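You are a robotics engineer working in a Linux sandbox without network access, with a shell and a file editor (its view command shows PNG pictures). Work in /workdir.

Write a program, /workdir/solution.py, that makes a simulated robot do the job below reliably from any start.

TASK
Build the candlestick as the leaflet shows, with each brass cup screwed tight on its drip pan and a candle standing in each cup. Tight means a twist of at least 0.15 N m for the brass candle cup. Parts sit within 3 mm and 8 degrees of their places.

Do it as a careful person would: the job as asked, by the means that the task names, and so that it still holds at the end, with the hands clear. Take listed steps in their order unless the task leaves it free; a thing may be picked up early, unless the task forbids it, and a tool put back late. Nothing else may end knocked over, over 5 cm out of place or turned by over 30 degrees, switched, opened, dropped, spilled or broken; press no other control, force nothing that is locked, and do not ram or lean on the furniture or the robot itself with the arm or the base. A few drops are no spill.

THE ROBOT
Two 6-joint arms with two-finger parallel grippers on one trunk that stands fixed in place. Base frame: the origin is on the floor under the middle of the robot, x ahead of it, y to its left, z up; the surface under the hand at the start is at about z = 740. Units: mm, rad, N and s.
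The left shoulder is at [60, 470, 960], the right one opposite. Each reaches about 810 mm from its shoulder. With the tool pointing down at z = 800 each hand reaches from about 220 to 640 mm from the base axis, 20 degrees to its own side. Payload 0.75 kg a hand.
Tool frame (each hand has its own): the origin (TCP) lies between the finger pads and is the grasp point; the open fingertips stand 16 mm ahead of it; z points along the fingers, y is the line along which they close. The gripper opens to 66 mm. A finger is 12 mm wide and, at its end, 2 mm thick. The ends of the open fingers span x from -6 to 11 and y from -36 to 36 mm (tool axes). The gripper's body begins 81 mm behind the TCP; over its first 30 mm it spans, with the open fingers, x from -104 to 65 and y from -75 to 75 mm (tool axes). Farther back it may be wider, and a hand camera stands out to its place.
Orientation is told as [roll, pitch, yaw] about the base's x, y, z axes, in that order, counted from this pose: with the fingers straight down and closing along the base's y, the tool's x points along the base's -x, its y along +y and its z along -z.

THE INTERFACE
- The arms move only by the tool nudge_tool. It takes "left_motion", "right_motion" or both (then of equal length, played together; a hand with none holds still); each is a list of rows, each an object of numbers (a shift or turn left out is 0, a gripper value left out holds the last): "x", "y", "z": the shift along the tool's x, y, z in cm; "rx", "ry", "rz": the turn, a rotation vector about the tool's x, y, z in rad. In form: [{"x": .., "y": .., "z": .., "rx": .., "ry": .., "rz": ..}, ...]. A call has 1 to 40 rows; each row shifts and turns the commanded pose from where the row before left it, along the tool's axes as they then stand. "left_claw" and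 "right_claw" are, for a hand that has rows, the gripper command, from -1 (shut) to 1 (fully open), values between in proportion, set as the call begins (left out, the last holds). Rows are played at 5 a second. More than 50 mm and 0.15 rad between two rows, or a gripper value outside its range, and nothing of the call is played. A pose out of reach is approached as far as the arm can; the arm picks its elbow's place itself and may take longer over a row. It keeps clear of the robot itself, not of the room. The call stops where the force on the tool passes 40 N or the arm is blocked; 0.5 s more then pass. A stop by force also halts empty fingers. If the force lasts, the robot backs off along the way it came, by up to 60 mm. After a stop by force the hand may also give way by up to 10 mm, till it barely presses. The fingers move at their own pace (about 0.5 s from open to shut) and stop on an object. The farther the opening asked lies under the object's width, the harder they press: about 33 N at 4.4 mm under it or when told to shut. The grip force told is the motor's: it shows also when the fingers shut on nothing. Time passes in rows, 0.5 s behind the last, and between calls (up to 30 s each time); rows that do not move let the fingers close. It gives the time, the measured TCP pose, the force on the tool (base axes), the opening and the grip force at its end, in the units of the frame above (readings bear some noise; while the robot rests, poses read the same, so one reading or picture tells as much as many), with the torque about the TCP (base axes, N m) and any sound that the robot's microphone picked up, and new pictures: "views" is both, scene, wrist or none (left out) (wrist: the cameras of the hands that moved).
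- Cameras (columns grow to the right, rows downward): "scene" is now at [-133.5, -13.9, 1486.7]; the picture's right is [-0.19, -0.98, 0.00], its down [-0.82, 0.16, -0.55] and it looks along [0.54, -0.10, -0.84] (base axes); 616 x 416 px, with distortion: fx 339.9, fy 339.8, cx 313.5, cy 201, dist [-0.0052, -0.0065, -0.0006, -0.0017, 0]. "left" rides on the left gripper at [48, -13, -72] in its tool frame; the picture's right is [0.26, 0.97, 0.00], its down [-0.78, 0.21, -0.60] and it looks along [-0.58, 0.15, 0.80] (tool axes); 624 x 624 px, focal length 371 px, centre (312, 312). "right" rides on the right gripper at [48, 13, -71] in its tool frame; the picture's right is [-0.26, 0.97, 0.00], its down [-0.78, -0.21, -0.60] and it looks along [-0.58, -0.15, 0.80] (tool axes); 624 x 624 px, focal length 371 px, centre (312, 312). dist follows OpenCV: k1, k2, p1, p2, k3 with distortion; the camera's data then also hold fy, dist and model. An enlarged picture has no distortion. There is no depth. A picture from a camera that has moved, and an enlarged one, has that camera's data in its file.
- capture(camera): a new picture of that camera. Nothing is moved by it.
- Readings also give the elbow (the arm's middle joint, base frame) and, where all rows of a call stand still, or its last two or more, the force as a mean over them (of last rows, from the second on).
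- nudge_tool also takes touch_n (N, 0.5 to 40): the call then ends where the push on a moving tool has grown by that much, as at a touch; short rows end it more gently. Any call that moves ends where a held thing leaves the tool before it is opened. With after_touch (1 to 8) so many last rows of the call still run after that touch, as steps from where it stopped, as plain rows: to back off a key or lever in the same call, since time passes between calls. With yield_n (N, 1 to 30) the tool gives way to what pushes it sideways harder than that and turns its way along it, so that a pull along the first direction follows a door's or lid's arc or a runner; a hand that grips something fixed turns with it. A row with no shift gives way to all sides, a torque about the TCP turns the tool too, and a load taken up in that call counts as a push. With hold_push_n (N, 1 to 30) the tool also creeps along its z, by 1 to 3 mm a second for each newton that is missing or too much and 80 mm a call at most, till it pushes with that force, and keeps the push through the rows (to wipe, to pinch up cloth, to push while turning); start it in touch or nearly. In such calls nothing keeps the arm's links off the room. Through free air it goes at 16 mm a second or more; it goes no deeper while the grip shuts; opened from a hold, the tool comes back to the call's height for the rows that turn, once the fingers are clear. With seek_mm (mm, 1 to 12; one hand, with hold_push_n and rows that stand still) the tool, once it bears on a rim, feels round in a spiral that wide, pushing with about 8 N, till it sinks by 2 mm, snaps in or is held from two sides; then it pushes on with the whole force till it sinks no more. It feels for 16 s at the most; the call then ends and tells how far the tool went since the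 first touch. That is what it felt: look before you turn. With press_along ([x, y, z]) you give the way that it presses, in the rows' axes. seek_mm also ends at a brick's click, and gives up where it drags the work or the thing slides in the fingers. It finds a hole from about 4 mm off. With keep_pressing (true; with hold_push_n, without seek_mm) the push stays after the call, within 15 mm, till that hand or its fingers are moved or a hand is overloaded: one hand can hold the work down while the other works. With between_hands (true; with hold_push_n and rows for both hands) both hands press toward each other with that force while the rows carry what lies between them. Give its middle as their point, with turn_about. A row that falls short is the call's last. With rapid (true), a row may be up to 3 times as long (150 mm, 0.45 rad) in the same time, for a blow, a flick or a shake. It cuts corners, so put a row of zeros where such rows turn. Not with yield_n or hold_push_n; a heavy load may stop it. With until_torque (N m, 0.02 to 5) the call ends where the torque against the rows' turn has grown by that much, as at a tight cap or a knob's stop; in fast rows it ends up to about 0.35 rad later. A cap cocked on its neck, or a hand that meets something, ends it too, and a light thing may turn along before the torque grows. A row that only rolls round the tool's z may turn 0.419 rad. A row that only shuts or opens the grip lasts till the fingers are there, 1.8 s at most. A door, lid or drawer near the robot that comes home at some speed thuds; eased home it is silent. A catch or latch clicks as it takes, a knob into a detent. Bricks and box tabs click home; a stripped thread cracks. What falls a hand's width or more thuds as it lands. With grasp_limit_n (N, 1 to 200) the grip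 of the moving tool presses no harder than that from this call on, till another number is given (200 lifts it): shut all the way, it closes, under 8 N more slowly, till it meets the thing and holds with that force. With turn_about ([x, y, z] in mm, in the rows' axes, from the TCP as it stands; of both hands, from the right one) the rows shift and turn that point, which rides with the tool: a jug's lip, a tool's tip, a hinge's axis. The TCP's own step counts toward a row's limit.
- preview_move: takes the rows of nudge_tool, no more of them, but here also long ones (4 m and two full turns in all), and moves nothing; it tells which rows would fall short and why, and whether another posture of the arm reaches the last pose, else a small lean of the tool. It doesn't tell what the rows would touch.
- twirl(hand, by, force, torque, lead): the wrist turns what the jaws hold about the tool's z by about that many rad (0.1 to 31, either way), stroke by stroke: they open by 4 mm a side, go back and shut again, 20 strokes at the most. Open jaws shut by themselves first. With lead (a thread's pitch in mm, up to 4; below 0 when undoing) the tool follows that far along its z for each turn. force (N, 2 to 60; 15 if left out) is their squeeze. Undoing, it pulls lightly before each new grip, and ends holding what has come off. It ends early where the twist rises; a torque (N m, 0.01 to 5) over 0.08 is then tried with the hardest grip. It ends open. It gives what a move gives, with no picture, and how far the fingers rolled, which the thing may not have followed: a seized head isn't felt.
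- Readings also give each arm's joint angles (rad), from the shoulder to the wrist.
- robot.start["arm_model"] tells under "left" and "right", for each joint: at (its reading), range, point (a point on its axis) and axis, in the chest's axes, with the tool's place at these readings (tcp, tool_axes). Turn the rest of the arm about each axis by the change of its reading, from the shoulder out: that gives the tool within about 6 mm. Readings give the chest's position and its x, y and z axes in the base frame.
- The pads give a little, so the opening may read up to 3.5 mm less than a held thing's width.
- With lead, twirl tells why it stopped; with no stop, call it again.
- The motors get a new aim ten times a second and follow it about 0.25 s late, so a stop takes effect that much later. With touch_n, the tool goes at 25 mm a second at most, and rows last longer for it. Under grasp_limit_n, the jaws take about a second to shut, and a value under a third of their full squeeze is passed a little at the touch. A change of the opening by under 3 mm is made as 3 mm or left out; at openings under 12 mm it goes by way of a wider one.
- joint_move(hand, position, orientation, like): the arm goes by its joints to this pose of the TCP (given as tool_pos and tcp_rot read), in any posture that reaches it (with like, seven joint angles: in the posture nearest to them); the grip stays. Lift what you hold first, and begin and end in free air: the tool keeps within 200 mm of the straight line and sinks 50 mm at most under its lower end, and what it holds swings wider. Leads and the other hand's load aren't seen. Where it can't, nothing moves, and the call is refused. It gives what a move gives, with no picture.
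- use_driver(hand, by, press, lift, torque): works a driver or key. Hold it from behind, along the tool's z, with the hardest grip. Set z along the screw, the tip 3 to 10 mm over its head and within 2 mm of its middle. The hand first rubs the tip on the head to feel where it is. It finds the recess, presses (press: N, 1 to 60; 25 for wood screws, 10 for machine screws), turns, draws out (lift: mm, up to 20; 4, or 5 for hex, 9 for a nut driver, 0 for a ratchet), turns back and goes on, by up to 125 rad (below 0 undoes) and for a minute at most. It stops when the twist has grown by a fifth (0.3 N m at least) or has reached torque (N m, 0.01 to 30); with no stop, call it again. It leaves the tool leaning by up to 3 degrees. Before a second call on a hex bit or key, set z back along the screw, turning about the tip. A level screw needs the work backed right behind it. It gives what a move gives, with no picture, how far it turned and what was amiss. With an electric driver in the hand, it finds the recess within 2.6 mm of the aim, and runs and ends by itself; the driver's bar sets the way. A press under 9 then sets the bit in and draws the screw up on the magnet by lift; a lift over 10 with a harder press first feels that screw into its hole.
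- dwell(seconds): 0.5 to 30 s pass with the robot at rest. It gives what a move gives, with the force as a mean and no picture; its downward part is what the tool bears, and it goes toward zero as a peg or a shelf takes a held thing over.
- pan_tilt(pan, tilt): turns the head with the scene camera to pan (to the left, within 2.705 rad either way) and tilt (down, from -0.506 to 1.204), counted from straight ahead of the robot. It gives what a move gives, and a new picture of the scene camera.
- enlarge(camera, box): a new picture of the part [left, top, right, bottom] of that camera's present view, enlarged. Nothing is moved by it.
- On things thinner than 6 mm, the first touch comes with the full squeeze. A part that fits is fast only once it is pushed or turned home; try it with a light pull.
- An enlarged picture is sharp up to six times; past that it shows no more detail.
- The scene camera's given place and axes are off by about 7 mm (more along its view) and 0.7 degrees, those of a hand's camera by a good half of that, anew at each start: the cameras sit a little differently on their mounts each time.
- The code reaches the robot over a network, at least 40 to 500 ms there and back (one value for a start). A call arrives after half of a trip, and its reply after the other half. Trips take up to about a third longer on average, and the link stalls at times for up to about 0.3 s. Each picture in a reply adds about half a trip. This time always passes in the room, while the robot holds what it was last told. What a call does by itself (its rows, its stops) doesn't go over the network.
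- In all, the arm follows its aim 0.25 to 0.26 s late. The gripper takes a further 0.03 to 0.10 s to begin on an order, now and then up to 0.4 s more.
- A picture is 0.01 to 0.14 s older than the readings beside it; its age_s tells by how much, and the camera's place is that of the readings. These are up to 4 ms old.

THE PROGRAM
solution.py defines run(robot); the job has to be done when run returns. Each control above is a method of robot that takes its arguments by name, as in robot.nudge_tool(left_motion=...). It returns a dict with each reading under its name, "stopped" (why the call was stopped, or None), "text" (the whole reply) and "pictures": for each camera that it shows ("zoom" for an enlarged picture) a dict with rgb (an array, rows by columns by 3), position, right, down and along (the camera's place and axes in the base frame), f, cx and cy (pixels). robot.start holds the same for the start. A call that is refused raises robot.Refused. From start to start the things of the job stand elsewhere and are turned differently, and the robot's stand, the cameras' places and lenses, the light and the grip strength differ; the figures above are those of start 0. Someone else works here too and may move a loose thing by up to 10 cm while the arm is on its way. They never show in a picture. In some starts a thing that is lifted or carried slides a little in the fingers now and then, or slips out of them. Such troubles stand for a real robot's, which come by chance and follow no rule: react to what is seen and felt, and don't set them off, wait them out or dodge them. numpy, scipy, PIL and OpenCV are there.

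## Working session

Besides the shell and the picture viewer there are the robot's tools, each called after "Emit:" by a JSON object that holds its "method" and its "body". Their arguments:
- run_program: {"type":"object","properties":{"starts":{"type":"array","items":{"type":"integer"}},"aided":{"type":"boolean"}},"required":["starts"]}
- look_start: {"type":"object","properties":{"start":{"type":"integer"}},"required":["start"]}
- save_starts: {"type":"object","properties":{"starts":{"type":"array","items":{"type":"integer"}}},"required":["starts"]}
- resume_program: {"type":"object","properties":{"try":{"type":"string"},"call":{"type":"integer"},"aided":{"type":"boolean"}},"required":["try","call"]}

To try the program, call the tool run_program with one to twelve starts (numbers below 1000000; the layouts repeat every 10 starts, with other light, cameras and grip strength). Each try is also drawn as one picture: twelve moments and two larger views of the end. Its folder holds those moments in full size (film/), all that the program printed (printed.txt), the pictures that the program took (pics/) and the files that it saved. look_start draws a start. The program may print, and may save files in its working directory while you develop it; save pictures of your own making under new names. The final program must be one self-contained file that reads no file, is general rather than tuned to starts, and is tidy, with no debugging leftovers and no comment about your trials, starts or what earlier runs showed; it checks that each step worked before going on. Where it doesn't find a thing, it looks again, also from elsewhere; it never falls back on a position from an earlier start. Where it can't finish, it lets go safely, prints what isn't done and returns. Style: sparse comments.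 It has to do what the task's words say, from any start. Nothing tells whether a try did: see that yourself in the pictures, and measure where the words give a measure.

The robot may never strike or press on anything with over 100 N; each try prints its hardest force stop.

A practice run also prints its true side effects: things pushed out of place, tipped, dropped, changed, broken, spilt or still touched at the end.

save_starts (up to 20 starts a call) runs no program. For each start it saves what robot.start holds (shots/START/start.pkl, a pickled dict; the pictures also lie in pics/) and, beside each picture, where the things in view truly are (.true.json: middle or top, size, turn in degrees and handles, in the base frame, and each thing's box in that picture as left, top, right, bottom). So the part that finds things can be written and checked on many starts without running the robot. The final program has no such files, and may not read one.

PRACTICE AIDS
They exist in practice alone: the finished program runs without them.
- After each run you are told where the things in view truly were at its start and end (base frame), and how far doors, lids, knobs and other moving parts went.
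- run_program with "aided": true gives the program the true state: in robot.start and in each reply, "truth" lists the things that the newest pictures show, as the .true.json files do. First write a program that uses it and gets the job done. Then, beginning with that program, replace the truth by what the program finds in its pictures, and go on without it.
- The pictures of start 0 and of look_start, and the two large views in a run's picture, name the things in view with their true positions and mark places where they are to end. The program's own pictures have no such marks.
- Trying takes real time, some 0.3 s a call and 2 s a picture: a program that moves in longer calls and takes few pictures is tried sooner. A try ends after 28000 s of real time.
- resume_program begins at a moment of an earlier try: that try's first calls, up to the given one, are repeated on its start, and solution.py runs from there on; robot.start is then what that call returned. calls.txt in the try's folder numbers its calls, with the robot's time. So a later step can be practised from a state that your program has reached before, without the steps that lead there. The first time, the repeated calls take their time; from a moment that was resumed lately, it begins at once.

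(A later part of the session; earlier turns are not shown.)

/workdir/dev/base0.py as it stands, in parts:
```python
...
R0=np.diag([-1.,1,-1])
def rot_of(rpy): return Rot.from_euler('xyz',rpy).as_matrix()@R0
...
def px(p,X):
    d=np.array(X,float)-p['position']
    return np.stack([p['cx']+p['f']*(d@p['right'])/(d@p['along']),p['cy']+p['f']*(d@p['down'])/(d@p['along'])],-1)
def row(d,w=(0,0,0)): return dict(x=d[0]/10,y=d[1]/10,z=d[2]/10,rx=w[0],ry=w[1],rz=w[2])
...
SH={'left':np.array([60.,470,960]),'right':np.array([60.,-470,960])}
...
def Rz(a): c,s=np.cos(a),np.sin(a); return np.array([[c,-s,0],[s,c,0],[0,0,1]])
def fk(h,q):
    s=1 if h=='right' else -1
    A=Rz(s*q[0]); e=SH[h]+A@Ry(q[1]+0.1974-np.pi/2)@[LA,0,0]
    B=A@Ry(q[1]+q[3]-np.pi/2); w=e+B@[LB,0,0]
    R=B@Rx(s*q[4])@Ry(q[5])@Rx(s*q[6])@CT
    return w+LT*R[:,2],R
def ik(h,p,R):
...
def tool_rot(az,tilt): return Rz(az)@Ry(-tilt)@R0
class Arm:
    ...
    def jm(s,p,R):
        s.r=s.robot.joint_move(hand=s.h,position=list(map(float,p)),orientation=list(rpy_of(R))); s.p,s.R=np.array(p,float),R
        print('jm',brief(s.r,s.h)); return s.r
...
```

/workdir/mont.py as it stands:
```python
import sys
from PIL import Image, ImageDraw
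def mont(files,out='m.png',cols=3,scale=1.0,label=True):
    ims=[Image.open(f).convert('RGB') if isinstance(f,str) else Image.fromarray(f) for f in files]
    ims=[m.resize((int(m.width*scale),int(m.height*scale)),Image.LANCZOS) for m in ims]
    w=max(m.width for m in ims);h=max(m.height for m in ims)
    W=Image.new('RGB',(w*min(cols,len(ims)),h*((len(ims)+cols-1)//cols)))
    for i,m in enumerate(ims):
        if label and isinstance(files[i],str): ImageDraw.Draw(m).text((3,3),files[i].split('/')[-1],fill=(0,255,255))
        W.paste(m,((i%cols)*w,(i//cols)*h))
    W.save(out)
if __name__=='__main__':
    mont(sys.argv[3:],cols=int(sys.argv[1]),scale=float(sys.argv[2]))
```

```bash
cd /workdir; cat runs/005*/printed.txt | sed 's/T\[.*\] w/ w/; s/ None//' | cut -c1-150
```

```text
jm t2.1 p[302.9, 449.1, 1045.1] r[0.002, 0.023, -0.002] F[6.2, -1.6, 2.9]  w66.0 g0.1
jm t4.0 p[400.8, -200.8, 900.3] r[0.0, -0.293, 0.724] F[2.2, 1.0, 4.4]  w66.0 g0.1
t5.8 p[400.3, -201.3, 898.8] r[-0.002, -0.292, 0.726] F[1.3, 1.7, 3.4]  w66.0 g0.1
t7.7 p[399.7, -201.4, 898.3] r[-0.002, -0.292, 0.726] F[1.1, 0.2, 2.7]  w66.0 g0.0
go [ 400. -200.  900.] t9.5 p[399.4, -201.5, 897.9] r[0.0, -0.29, 0.726] F[0.3, 0.1, 2.7]  w66.0 g0.0
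go [ 401. -200.  900.] t10.6 p[399.6, -201.3, 897.7] r[-0.002, -0.29, 0.728] F[-0.9, -1.5, 1.7]  w66.0 g0.0
go [ 402. -200.  900.] t11.6 p[399.2, -201.5, 896.7] r[0.0, -0.288, 0.73] F[-2.6, -0.9, 1.8]  w66.0 g0.0
go [ 403. -200.  900.] t12.7 p[399.4, -201.8, 895.4] r[0.0, -0.284, 0.731] F[-5.0, -3.4, 0.6]  w66.0 g0.0
go [ 404. -200.  900.] t13.7 p[399.6, -201.8, 895.2] r[0.0, -0.284, 0.731] F[-7.9, -4.7, 0.0]  w66.0 g0.1
go [ 404. -200.  900.] t15.5 p[400.1, -201.5, 895.6] r[0.0, -0.284, 0.731] F[-6.6, -3.6, 0.5]  w66.0 g0.0
go [ 403. -200.  900.] t16.7 p[400.3, -201.4, 895.7] r[0.0, -0.286, 0.731] F[-5.8, -2.9, 0.3]  w66.0 g0.0
go [ 402. -200.  900.] t17.7 p[400.4, -201.4, 895.6] r[0.0, -0.286, 0.731] F[0.6, -1.0, 2.0]  w66.0 g0.0
go [ 401. -200.  900.] t18.7 p[400.1, -201.2, 895.5] r[0.0, -0.286, 0.728] F[2.3, 0.5, 2.1]  w66.0 g0.0
go [ 400. -200.  900.] t19.7 p[399.9, -201.3, 895.2] r[0.0, -0.284, 0.73] F[3.1, 1.8, 1.8]  w66.0 g0.0
go [ 400. -200.  900.] t21.6 p[399.7, -201.5, 894.5] r[0.0, -0.284, 0.73] F[2.7, 1.8, 2.0]  w66.0 g0.2
go [ 430. -200.  900.] t22.9 p[425.3, -202.1, 895.1] r[-0.002, -0.285, 0.731] F[-7.9, -5.7, 0.0]  w66.0 g0.0
go [ 400. -200.  900.] t24.3 p[399.0, -202.8, 883.7] r[0.003, -0.258, 0.726] F[7.7, 5.8, -0.7]  w66.0 g0.1
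go [ 400. -200.  900.] t26.1 p[397.7, -202.8, 882.9] r[0.004, -0.259, 0.728] F[8.0, 5.9, -3.1]  w66.0 g0.0
go [ 370. -200.  900.] t27.5 p[369.1, -202.9, 886.2] r[0.0, -0.26, 0.728] F[7.7, 5.4, -2.2]  w66.0 g0.1
go [ 400. -200.  900.] t28.7 p[394.6, -202.1, 895.8] r[-0.002, -0.286, 0.731] F[-7.4, -5.4, 0.2]  w66.0 g0.2
go [ 400. -200.  900.] t30.5 p[395.6, -201.9, 895.9] r[0.0, -0.286, 0.731] F[-7.9, -4.4, 0.1]  w66.0 g0.1
go [ 400. -199.  900.] t31.7 p[395.8, -201.8, 895.7] r[0.0, -0.285, 0.731] F[-6.7, -5.6, -0.9]  w66.0 g0.1
go [ 400. -198.  900.] t32.7 p[396.0, -201.6, 895.6] r[0.0, -0.285, 0.731] F[-8.1, -3.9, -0.8]  w66.0 g0.1
go [ 400. -197.  900.] t33.8 p[396.9, -200.4, 894.6] r[0.0, -0.284, 0.728] F[-7.0, -6.6, 0.2]  w66.0 g0.0
go [ 400. -196.  900.] t34.8 p[397.1, -200.0, 894.8] r[0.0, -0.284, 0.728] F[-7.2, -5.9, -0.3]  w66.0 g0.1
go [ 400. -196.  900.] t36.6 p[397.3, -199.5, 895.1] r[0.0, -0.286, 0.728] F[-6.0, -5.8, -0.5]  w66.0 g0.1
go [ 400. -197.  900.] t37.8 p[397.4, -199.3, 895.3] r[0.0, -0.286, 0.728] F[-5.1, -2.9, -0.4]  w66.0 g0.0
go [ 400. -198.  900.] t38.8 p[397.5, -199.2, 895.3] r[0.0, -0.286, 0.728] F[-3.6, -1.8, 0.7]  w66.0 g0.0
go [ 400. -199.  900.] t39.8 p[397.5, -199.2, 895.3] r[0.0, -0.286, 0.73] F[-1.2, 0.2, 1.1]  w66.0 g0.0
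go [ 400. -200.  900.] t40.8 p[397.7, -199.6, 895.1] r[0.0, -0.286, 0.731] F[1.1, 1.9, 1.3]  w66.0 g0.0
go [ 400. -200.  900.] t42.6 p[397.5, -199.8, 894.8] r[0.0, -0.285, 0.731] F[0.4, 0.7, 1.4]  w66.0 g0.2
go [ 400. -170.  900.] t44.0 p[396.7, -175.0, 895.3] r[0.0, -0.285, 0.728] F[-7.1, -6.1, -0.7]  w66.0 g0.0
go [ 400. -200.  900.] t45.2 p[397.4, -201.2, 884.3] r[0.0, -0.258, 0.731] F[8.3, 7.1, -1.8]  w66.0 g0.1
go [ 400. -200.  900.] t47.0 p[397.0, -201.7, 884.2] r[0.002, -0.258, 0.731] F[7.0, 6.3, -1.7]  w66.0 g0.0
go [ 400. -230.  900.] t48.4 p[398.1, -229.1, 885.2] r[0.004, -0.26, 0.73] F[8.5, 5.9, -1.8]  w66.0 g0.0
go [ 400. -200.  900.] t49.6 p[396.8, -203.6, 894.2] r[0.001, -0.284, 0.728] F[-7.3, -4.5, -0.1]  w66.0 g0.1
go [ 400. -200.  900.] t51.4 p[397.3, -203.0, 894.3] r[0.0, -0.286, 0.728] F[-5.7, -5.0, -0.4]  w66.0 g0.0
go [ 400. -200.  901.] t52.6 p[396.9, -202.8, 894.4] r[0.001, -0.284, 0.728] F[-5.9, -4.8, -1.9]  w66.0 g0.1
go [ 400. -200.  902.] t53.6 p[396.8, -202.8, 894.4] r[0.002, -0.283, 0.728] F[-4.1, -4.0, -1.4]  w66.0 g0.2
go [ 400. -200.  903.] t54.6 p[396.1, -203.0, 894.5] r[0.002, -0.279, 0.727] F[-5.6, -4.5, -2.2]  w66.0 g0.0
go [ 400. -200.  904.] t55.6 p[395.6, -203.3, 894.6] r[0.001, -0.276, 0.727] F[-4.7, -4.2, -2.6]  w66.0 g0.1
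go [ 400. -200.  904.] t57.4 p[396.0, -202.9, 895.0] r[0.001, -0.276, 0.727] F[-4.0, -3.8, -2.0]  w66.0 g0.0
go [ 400. -200.  903.] t58.6 p[396.3, -202.6, 895.2] r[0.001, -0.277, 0.727] F[-3.6, -3.0, -0.2]  w66.0 g0.0
go [ 400. -200.  902.] t59.6 p[396.4, -202.5, 895.4] r[0.001, -0.277, 0.729] F[-3.9, -1.9, 0.6]  w66.0 g0.0
go [ 400. -200.  901.] t60.6 p[396.8, -202.2, 895.5] r[0.0, -0.279, 0.729] F[-2.7, -2.9, 1.8]  w66.0 g0.0
go [ 400. -200.  900.] t61.7 p[397.3, -202.0, 895.7] r[0.0, -0.281, 0.73] F[-3.4, -2.6, 1.3]  w66.0 g0.0
go [ 400. -200.  900.] t63.5 p[397.6, -201.9, 895.7] r[0.0, -0.283, 0.73] F[-3.4, -2.0, 2.4]  w66.0 g0.0
go [ 400. -200.  930.] t64.9 p[395.8, -202.6, 909.4] r[0.003, -0.252, 0.731] F[-0.2, 0.7, -6.2]  w66.0 g0.0
go [ 400. -200.  900.] t66.1 p[401.4, -200.2, 899.4] r[-0.002, -0.293, 0.731] F[1.8, 1.2, 4.2]  w66.0 g0.0
go [ 400. -200.  900.] t67.9 p[400.8, -200.3, 898.5] r[-0.002, -0.293, 0.731] F[0.5, 1.0, 4.1]  w66.0 g0.0
go [ 400. -200.  870.] t69.3 p[400.4, -201.3, 870.4] r[-0.002, -0.295, 0.729] F[2.1, 2.0, 3.9]  w66.0 g0.1
go [ 400. -200.  900.] t70.5 p[394.6, -204.9, 879.5] r[0.003, -0.249, 0.73] F[-0.3, 0.2, -6.2]  w66.0 g0.1
go [ 400. -200.  900.] t72.3 p[394.9, -204.8, 880.8] r[0.003, -0.251, 0.73] F[0.1, 0.1, -6.0]  w66.0 g0.1
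real 84.43432354927063
go [513.2 -66.2 915.7] t74.9 p[508.1, -70.9, 905.7] r[-0.002, -0.771, 0.73] F[-7.7, -7.0, 1.3]  w66.0 g0.1
go [556. -28. 860.] t76.7 p[551.2, -31.9, 849.1] r[0.002, -0.778, 0.728] F[-10.3, -8.4, 0.7]  w66.0 g0.1
go [556. -28. 860.] t79.0 p[554.0, -33.8, 848.1] r[-0.002, -0.775, 0.73] F[-12.0, -11.3, 1.4]  w13.7 g32.9
go [556. -28. 900.] t82.4 p[550.5, -36.8, 848.6] r[-0.002, -0.717, 0.726] F[5.0, 3.6, -11.5]  w13.7 g33.2
go [556. -28. 960.] t85.0 p[543.2, -41.8, 851.3] r[0.0, -0.613, 0.726] F[-1.2, -0.4, 1.7]  w13.7 g33.3 stopped in row 8 (right hand): the arm was bloc
t89.2 p[543.1, -41.8, 851.0] r[0.0, -0.614, 0.726] F[-3.2, -2.4, 1.2]  w13.7 g32.4
go [ 400. -130.  960.] t92.6 p[462.3, -98.1, 851.0] r[-0.007, -0.519, 0.726] F[-13.2, -12.8, 2.4]  w13.2 g32.5 stopped in row 13 (right hand): the for
go [516.  42. 960.] t97.5 p[514.3, 30.8, 918.0] r[-0.014, -0.455, 0.725] F[4.1, 3.5, -11.6]  w9.8 g32.7
go [516.  42. 860.] t103.5 p[516.5, 32.6, 851.4] r[-0.01, -0.51, 0.723] F[2.6, 3.7, 8.2]  w9.8 g33.3
go [516.  42. 860.] t106.2 p[516.5, 32.6, 851.6] r[-0.011, -0.51, 0.724] F[-1.3, -1.5, -0.1]  w66.0 g0.0
go [473.2   3.8 915.7] t107.8 p[476.1, -4.9, 891.4] r[-0.014, -0.501, 0.722] F[11.5, 12.5, -1.5]  w66.0 g0.1
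real 139.87758445739746
```

```bash
cd /workdir; cat > t2.py <<'E'
exec(open('dev/base0.py').read())
import re
np.set_printoptions(suppress=True,linewidth=200,precision=3)
az=np.arctan2(442,496); Rc=tool_rot(az,0.3)
I=[0,1,3,4,5,6]
def jac(h,q):
    p,R=fk(h,q);J=[]
    for i in I:
        q2=q.copy();q2[i]+=1e-5;p2,R2=fk(h,q2)
        J.append(np.r_[(p2-p)/1000,Rot.from_matrix(R2@R.T).as_rotvec()]/1e-5)
    return np.array(J).T
E_,T_=[],[]
for l in open('runs/005_start0/printed.txt').read().split('real')[0].split('\n'):
    if not l.startswith('go'): continue
    v=[np.array([float(x) for x in re.split('[ ,]+',g.strip())]) for g in re.findall(r'\[([^\]]*)\]',l)]
    qc=ik('right',v[0],Rc); q=ik('right',v[1],rot_of(v[2]))
    tau=-jac('right',q).T@np.r_[v[3],v[4]]
    E_.append((qc-q)[I]);T_.append(tau)
    if len(E_)%2==0 or len(E_)>42: print(v[0],((qc-q)[I]*1000).round(1),tau.round(2))
E_,T_=np.array(E_),np.array(T_)
for j in range(6):
    c=np.polyfit(E_[:,j],T_[:,j],1); print(j,c,np.std(T_[:,j]-np.polyval(c,E_[:,j])))
log=pickle.load(open('runs/005_start0/log.pkl','rb'))
p0=log[0]['pictures']['right']; g0=cv2.cvtColor(p0['rgb'],cv2.COLOR_RGB2GRAY)
pts=cv2.goodFeaturesToTrack(g0[:230],60,0.03,10)
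def back(p,uv,z):
    d=p['along']+np.outer((uv[:,0]-p['cx'])/p['f'],p['right'])+np.outer((uv[:,1]-p['cy'])/p['f'],p['down'])
    return p['position']+d*((z-p['position'][2])/d[:,2])[:,None]
X=back(p0,pts[:,0],760)
for r in log[1:]:
    p=r['pictures']['right'];g=cv2.cvtColor(p['rgb'],cv2.COLOR_RGB2GRAY)
    pred=px(p,X).astype(np.float32)
    n,st,_=cv2.calcOpticalFlowPyrLK(g0,g,pts,pred[:,None].copy(),flags=cv2.OPTFLOW_USE_INITIAL_FLOW)
    print(r['right_tool_pos'],r['right_tcp_rot'],'moved',np.median(n[:,0]-pts[:,0],0),'resid',np.median(n[:,0]-pred,0),np.median(np.abs(n[:,0]-pred-np.median(n[:,0]-pred,0)),0))
E
python3 t2.py
```

```text
[ 401. -200.  900.] [-0.9 -2.8 -2.5  4.4 -4.4 -3.9] [ 0.23  0.47 -0.19  0.12 -0.38  0.04]
[ 403. -200.  900.] [-2.2 -3.7 -8.9  1.3 -3.4  0.2] [-0.21 -0.21 -1.98  0.   -1.21  0.03]
[ 404. -200.  900.] [-3.3 -3.2 -8.8  1.8 -3.9 -1.3] [-0.56 -0.16 -2.31 -0.13 -1.3   0.02]
[ 402. -200.  900.] [ 0.3 -7.6 -2.8  0.1 -3.6  3.4] [ 0.49  0.67  0.39  0.18 -0.1   0.01]
[ 400. -200.  900.] [  2.3 -12.7   3.5  -0.1  -6.9   4.5] [ 0.23  0.85  1.63  0.05  0.62 -0.01]
[ 430. -200.  900.] [ -3.9  -0.  -15.3   5.4   0.8  -4.1] [-0.03 -0.45 -3.12  0.07 -1.69  0.02]
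[ 400. -200.  900.] [  2.8 -38.   -2.   -3.2  -1.3   5.9] [ 0.18 -0.79  2.37 -0.04  1.54 -0.05]
[ 400. -200.  900.] [ -5.5   2.4 -16.7   5.3   0.5  -6. ] [-0.23 -0.28 -2.89  0.01 -1.52  0.06]
[ 400. -199.  900.] [ -1.1   0.3 -13.8   0.5  -1.5   1.8] [ 0.05 -0.72 -3.08  0.08 -1.5   0.04]
[ 400. -197.  900.] [  1.5  -3.4 -12.5   0.7  -0.2   1.3] [ 0.35 -0.34 -3.06  0.1  -1.62 -0.01]
[ 400. -196.  900.] [  2.4  -2.3 -12.5   0.1   0.8   2.6] [ 0.33 -0.57 -2.85  0.1  -1.43 -0.01]
[ 400. -198.  900.] [-2.  -6.5 -5.7  2.1 -1.8 -3.1] [-0.33  0.19 -1.   -0.13 -0.58 -0.04]
[ 400. -200.  900.] [ -4.6 -10.1  -1.2   2.   -2.7  -2.7] [-0.39  0.69  1.11 -0.1   0.45  0.05]
[ 400. -170.  900.] [  4.    2.1 -17.9  -1.5   0.7   5.1] [-0.04 -0.72 -3.21 -0.04 -1.63 -0.01]
[ 400. -200.  900.] [ -1.3 -36.4   1.    0.5  -6.7   2.1] [-0.25 -0.26  2.57 -0.05  1.49  0.02]
[ 400. -200.  900.] [  2.3  -3.6 -13.8  -1.    1.2   3.5] [-0.45 -0.39 -2.79 -0.11 -1.44  0.02]
[ 400. -200.  901.] [  0.8  -6.5 -12.6  -0.5   3.    1.6] [ 0.02 -1.07 -3.    0.05 -1.32  0.02]
[ 400. -200.  903.] [  0.1  -9.8 -14.1  -0.8   2.8   0.3] [ 0.07 -1.19 -2.95 -0.03 -1.27 -0.06]
[ 400. -200.  904.] [ -0.9 -11.8 -12.4   1.4   0.2  -2.3] [ 0.2  -1.03 -2.35  0.08 -0.98  0.01]
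[ 400. -200.  902.] [-0.7 -9.  -7.4  0.7 -6.6  0.2] [-0.41 -0.14 -1.41 -0.13 -0.91  0.  ]
[ 400. -200.  900.] [-0.5 -6.2 -3.4  1.4 -9.4  0.6] [-0.02  0.01 -1.36 -0.02 -1.03 -0.02]
[ 400. -200.  900.] [-0.2 -6.2 -3.9  1.  -6.9  1.3] [-0.26  0.54 -0.85 -0.06 -0.86  0.02]
[ 400. -200.  930.] [ -1.  -39.2 -11.9  -0.7   2.9   3.4] [-0.27 -2.47 -1.68 -0.12 -0.08 -0.02]
[ 400. -200.  900.] [ 1.9 -6.9  9.3  1.7 -9.3  3.4] [0.04 1.74 1.85 0.05 0.44 0.04]
[ 400. -200.  900.] [ 1.1 -6.9  5.7  2.  -5.8  2.6] [-0.25  1.65  1.45 -0.04  0.23  0.04]
[ 400. -200.  870.] [ 2.3  0.1  2.6  2.5 -7.7  1.3] [-0.18  1.73  2.02 -0.    0.56  0.06]
[ 400. -200.  900.] [  1.6 -38.2 -13.2  -1.    0.2   5.3] [-0.15 -2.45 -1.69 -0.04 -0.12 -0.  ]
[ 400. -200.  900.] [  1.9 -35.7 -12.1  -1.3  -1.4   5.7] [-0.01 -2.35 -1.55 -0.01 -0.07 -0.  ]
0 [52.716 -0.067] 0.2804673675067474
1 [25.136  0.111] 0.8585251108162626
2 [266.316   0.888] 0.7022308253281894
3 [ 4.602 -0.018] 0.08589777000609304
4 [-167.374   -0.903] 0.8389700096573985
5 [-2.41   0.008] 0.02726119008074229
[400.1, -201.5, 895.6] [0.0, -0.284, 0.731] moved [1.371 2.574] resid [0.413 0.383] [0.416 0.177]
[399.7, -201.5, 894.5] [0.0, -0.284, 0.73] moved [1.009 4.765] resid [ 0.017 -0.073] [0.371 0.356]
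[397.7, -202.8, 882.9] [0.004, -0.259, 0.728] moved [ 4.439 26.369] resid [ 0.543 -1.056] [0.797 0.64 ]
[395.6, -201.9, 895.9] [0.0, -0.286, 0.731] moved [-2.676 10.559] resid [ 0.235 -0.539] [0.22  0.275]
[397.3, -199.5, 895.1] [0.0, -0.286, 0.728] moved [-4.87   6.305] resid [0.899 0.725] [0.564 0.737]
[397.5, -199.8, 894.8] [0.0, -0.285, 0.731] moved [-3.738  6.319] resid [0.985 0.63 ] [0.552 0.592]
[397.0, -201.7, 884.2] [0.002, -0.258, 0.731] moved [ 2.503 25.414] resid [ 0.864 -0.578] [0.936 0.987]
[397.3, -203.0, 894.3] [0.0, -0.286, 0.728] moved [ 0.698 10.271] resid [0.148 0.228] [0.222 0.244]
[396.0, -202.9, 895.0] [0.001, -0.276, 0.727] moved [-0.452 12.818] resid [ 0.219 -0.699] [0.28  0.597]
[397.6, -201.9, 895.7] [0.0, -0.283, 0.73] moved [-0.915  8.244] resid [ 0.214 -0.502] [0.253 0.244]
[400.8, -200.3, 898.5] [-0.002, -0.293, 0.731] moved [-0.463 -3.282] resid [ 0.615 -0.051] [0.171 0.152]
[394.9, -204.8, 880.8] [0.003, -0.251, 0.73] moved [ 5.453 32.809] resid [ 0.401 -1.714] [1.474 1.315]
```

```bash
cd /workdir; ls runs/005_start0/pics/*.png | tail -19 | tr '\n' ' '; python3 mont.py 4 0.7 $(ls runs/005_start0/pics/*.png | tail -19 | head -12)
```

```text
runs/005_start0/pics/058_right.png runs/005_start0/pics/062_right.png runs/005_start0/pics/065_right.png runs/005_start0/pics/067_right.png runs/005_start0/pics/068_right.png runs/005_start0/pics/068_scene.png runs/005_start0/pics/069_right.png runs/005_start0/pics/070_right.png runs/005_start0/pics/070_scene.png runs/005_start0/pics/071_right.png runs/005_start0/pics/071_scene.png runs/005_start0/pics/073_right.png runs/005_start0/pics/073_scene.png runs/005_start0/pics/074_right.png runs/005_start0/pics/074_scene.png runs/005_start0/pics/075_right.png runs/005_start0/pics/075_scene.png runs/005_start0/pics/077_right.png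 runs/005_start0/pics/077_scene.png 
```

View /workdir/m.png

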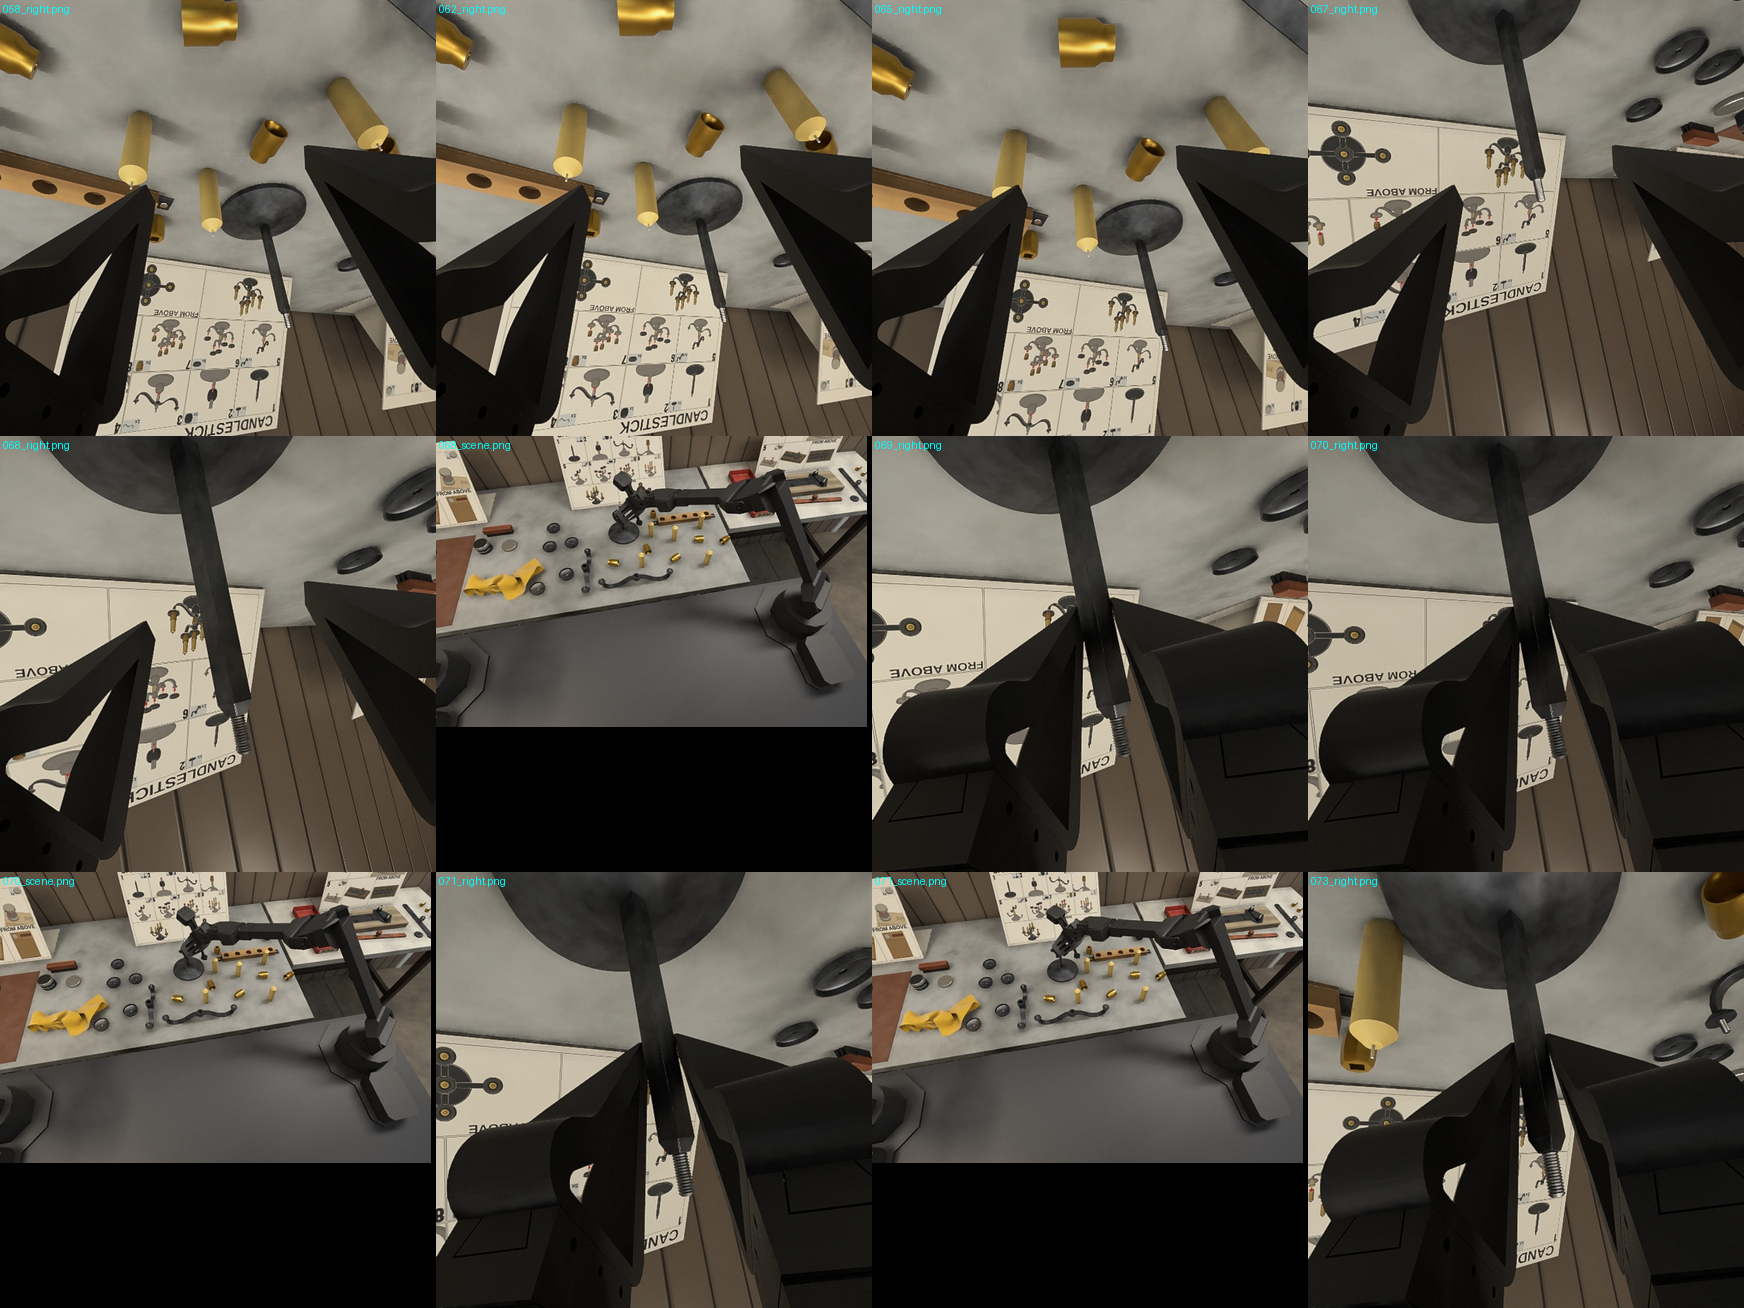

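```bash
cd /workdir; python3 - <<'E'
from PIL import Image
from mont import mont
import numpy as np
d='runs/005_start0/pics/'
a=[np.array(Image.open(d+f'{i}_scene.png').crop((170,20,370,220)).resize((500,500),Image.LANCZOS).convert('RGB')) for i in('071','074','075')]
b=[np.array(Image.open(d+f'{i}_right.png').resize((500,500),Image.LANCZOS).convert('RGB')) for i in('071','074','075')]
mont(a+b)
E
```

```text
(no output)
```

View /workdir/m.png

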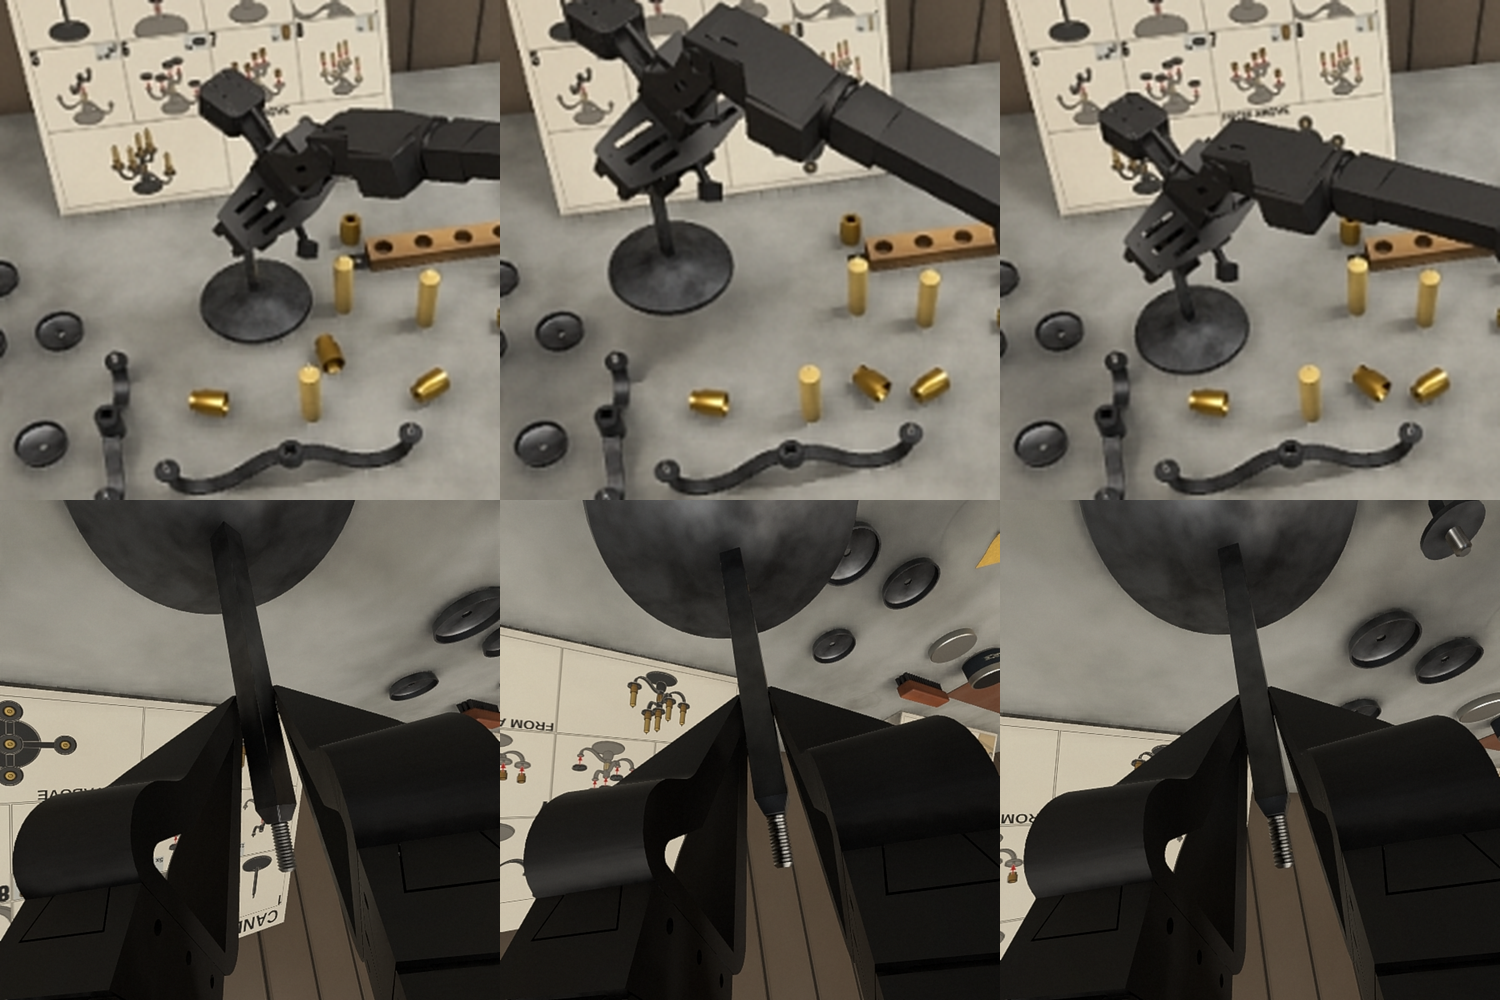

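```bash
cd /workdir; cat > t3.py <<'E'
exec(open('dev/base0.py').read())
np.set_printoptions(suppress=True,linewidth=200,precision=3)
az=np.arctan2(442,496); Rc=tool_rot(az,0.8); R2=rot_of([-0.007, -0.519, 0.726])
for c,R,p,r in [([556,-28,860],Rc,[554.0, -33.8, 848.1],[-0.002, -0.775, 0.73]),([556,-28,900],Rc,[550.5, -36.8, 848.6],[-0.002, -0.717, 0.726]),([556,-28,960],Rc,[543.2, -41.8, 851.3],[0.0, -0.613, 0.726]),([516,42,960],R2,[514.3, 30.8, 918.0],[-0.014, -0.455, 0.725]),([516,42,860],R2,[516.5, 32.6, 851.4],[-0.01, -0.51, 0.723])]:
    print(ik('right',c,R),ik('right',p,rot_of(r)))
E
python3 t3.py; grep -n "" runs/005_start0/calls.txt | tail -12
```

```text
[ 0.728  0.772  0.     1.26   0.     0.309 -0.   ] [ 0.722  0.781  0.     1.275  0.011  0.311 -0.016]
[ 0.728  0.711  0.     1.23   0.     0.4   -0.   ] [ 0.724  0.779  0.     1.246 -0.001  0.399 -0.001]
[ 0.728  0.643  0.     1.145  0.     0.554 -0.   ] [ 0.725  0.781  0.     1.186  0.001  0.561 -0.002]
None [ 0.855  1.093  0.     0.301 -0.074  1.299  0.137]
[ 0.865  1.036  0.     0.626 -0.092  0.967  0.174] [ 0.855  1.006  0.     0.711 -0.093  0.921  0.172]
53:53 72.3 s nudge_tool
54:54 74.9 s nudge_tool
55:55 76.7 s nudge_tool
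56:56 79.0 s nudge_tool
57:57 82.4 s nudge_tool
58:58 85.0 s nudge_tool
59:59 89.2 s dwell
60:60 92.6 s nudge_tool
61:61 97.5 s nudge_tool
62:62 103.5 s nudge_tool
63:63 106.2 s nudge_tool
64:64 107.8 s nudge_tool
```

```bash
cd /workdir
cat dev/base0.py > solution.py; cat >> solution.py <<'E'
def rows_to(p0,Rs,poses):
    rows=[]
    for p,R in poses:
        rows.append(row(Rs.T@(p-p0),Rot.from_matrix(Rs.T@R).as_rotvec())); p0,Rs=p,R
    return rows
def run(robot):
    t0=time.time()
    A={h:Arm(robot,h) for h in('left','right')}
    A['left'].jm([280,500,1060],R0);A['right'].jm([280,-500,1060],R0)
    r=robot.pan_tilt(pan=0,tilt=0.88); p=r['pictures']['scene']
    tiles=[p]
    for X in ([640,370,760],[640,0,760],[640,-370,760],[350,380,750],[350,0,750],[350,-380,750]):
        c=px(p,X); w=p['f']/1300*308; hh=w*416/616
        tiles.append(robot.enlarge(camera='scene',box=[int(c[0]-w),int(c[1]-hh),int(c[0]+w),int(c[1]+hh)])['pictures']['zoom'])
    pickle.dump(dict(tiles=tiles,truth=robot.start['truth']+r['truth']),open('survey.pkl','wb'))
    print('real',time.time()-t0)
    ft=[t for t in r['truth'] if 'foot' in t['name']][0]['centre']
    key=int(ft[0]+ft[1]); rng=np.random.default_rng(key)
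    if ft[0]<530: return
    cal=[]
    for h in A:
        s=1 if h=='left' else -1
        for k in range(12):
            while 1:
                T=np.array([rng.uniform(350,620),s*rng.uniform(-50,330),760])
                az=np.arctan2(T[1]-SH[h][1],T[0]-60)
                R=tool_rot(az+rng.uniform(-.5,.5),rng.uniform(-0.2,0.7))@Rz(rng.uniform(-1.8,1.8)*(k%2))
                look=R@np.array([-0.33,0,0.94])
                P=T-look*rng.uniform(200,300)
                q=ik(h,P,R)
                if q is not None and P[2]>965 and 0.3<q[5]<2.1 and abs(q[4])<1.2 and abs(q[6])<2.5 and q[3]>0.4 and P[0]>230: break
            try: A[h].jm(P,R)
            except robot.Refused as e: print(e); continue
            robot.dwell(seconds=0.5)
            r=robot.capture(camera=h); cal.append((h,r))
        A[h].jm([280,s*500,1060],R0)
    pickle.dump(cal,open('cal.pkl','wb'))
    print('real',time.time()-t0)
    log=[]
    for P in ([330,-330,1000],[460,-250,980]):
        u={}
        for h in A:
            s=-1 if h=='left' else 1
            A[h].jm(np.array(P)*[1,s,1],tool_rot(s*0.5,0.1)); u[h]=ik(h,A[h].p,A[h].R)
        u0={h:u[h].copy() for h in A}
        for k in range(30):
            kw={}; n=int(rng.integers(1,4)); still=int(rng.choice([0,0,0,3]))
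            for h in A:
                amp=np.array([.012,.04,0,.025,.012,.015,.015])*rng.choice([0.15,0.5,1.3])
                un=u[h]+amp*rng.uniform(-1,1,7)+0.1*(u0[h]-u[h])
                poses=[fk(h,u[h]+(un-u[h])*(i+1)/n) for i in range(n)]
                kw[h+'_motion']=rows_to(*fk(h,u[h]),poses)+[row([0,0,0])]*still
                u[h]=un
            r=robot.nudge_tool(**kw); log.append((dict(u),n,still,r))
    pickle.dump(log,open('id.pkl','wb'))
    print('real',time.time()-t0)
E
```

```text
(no output)
```

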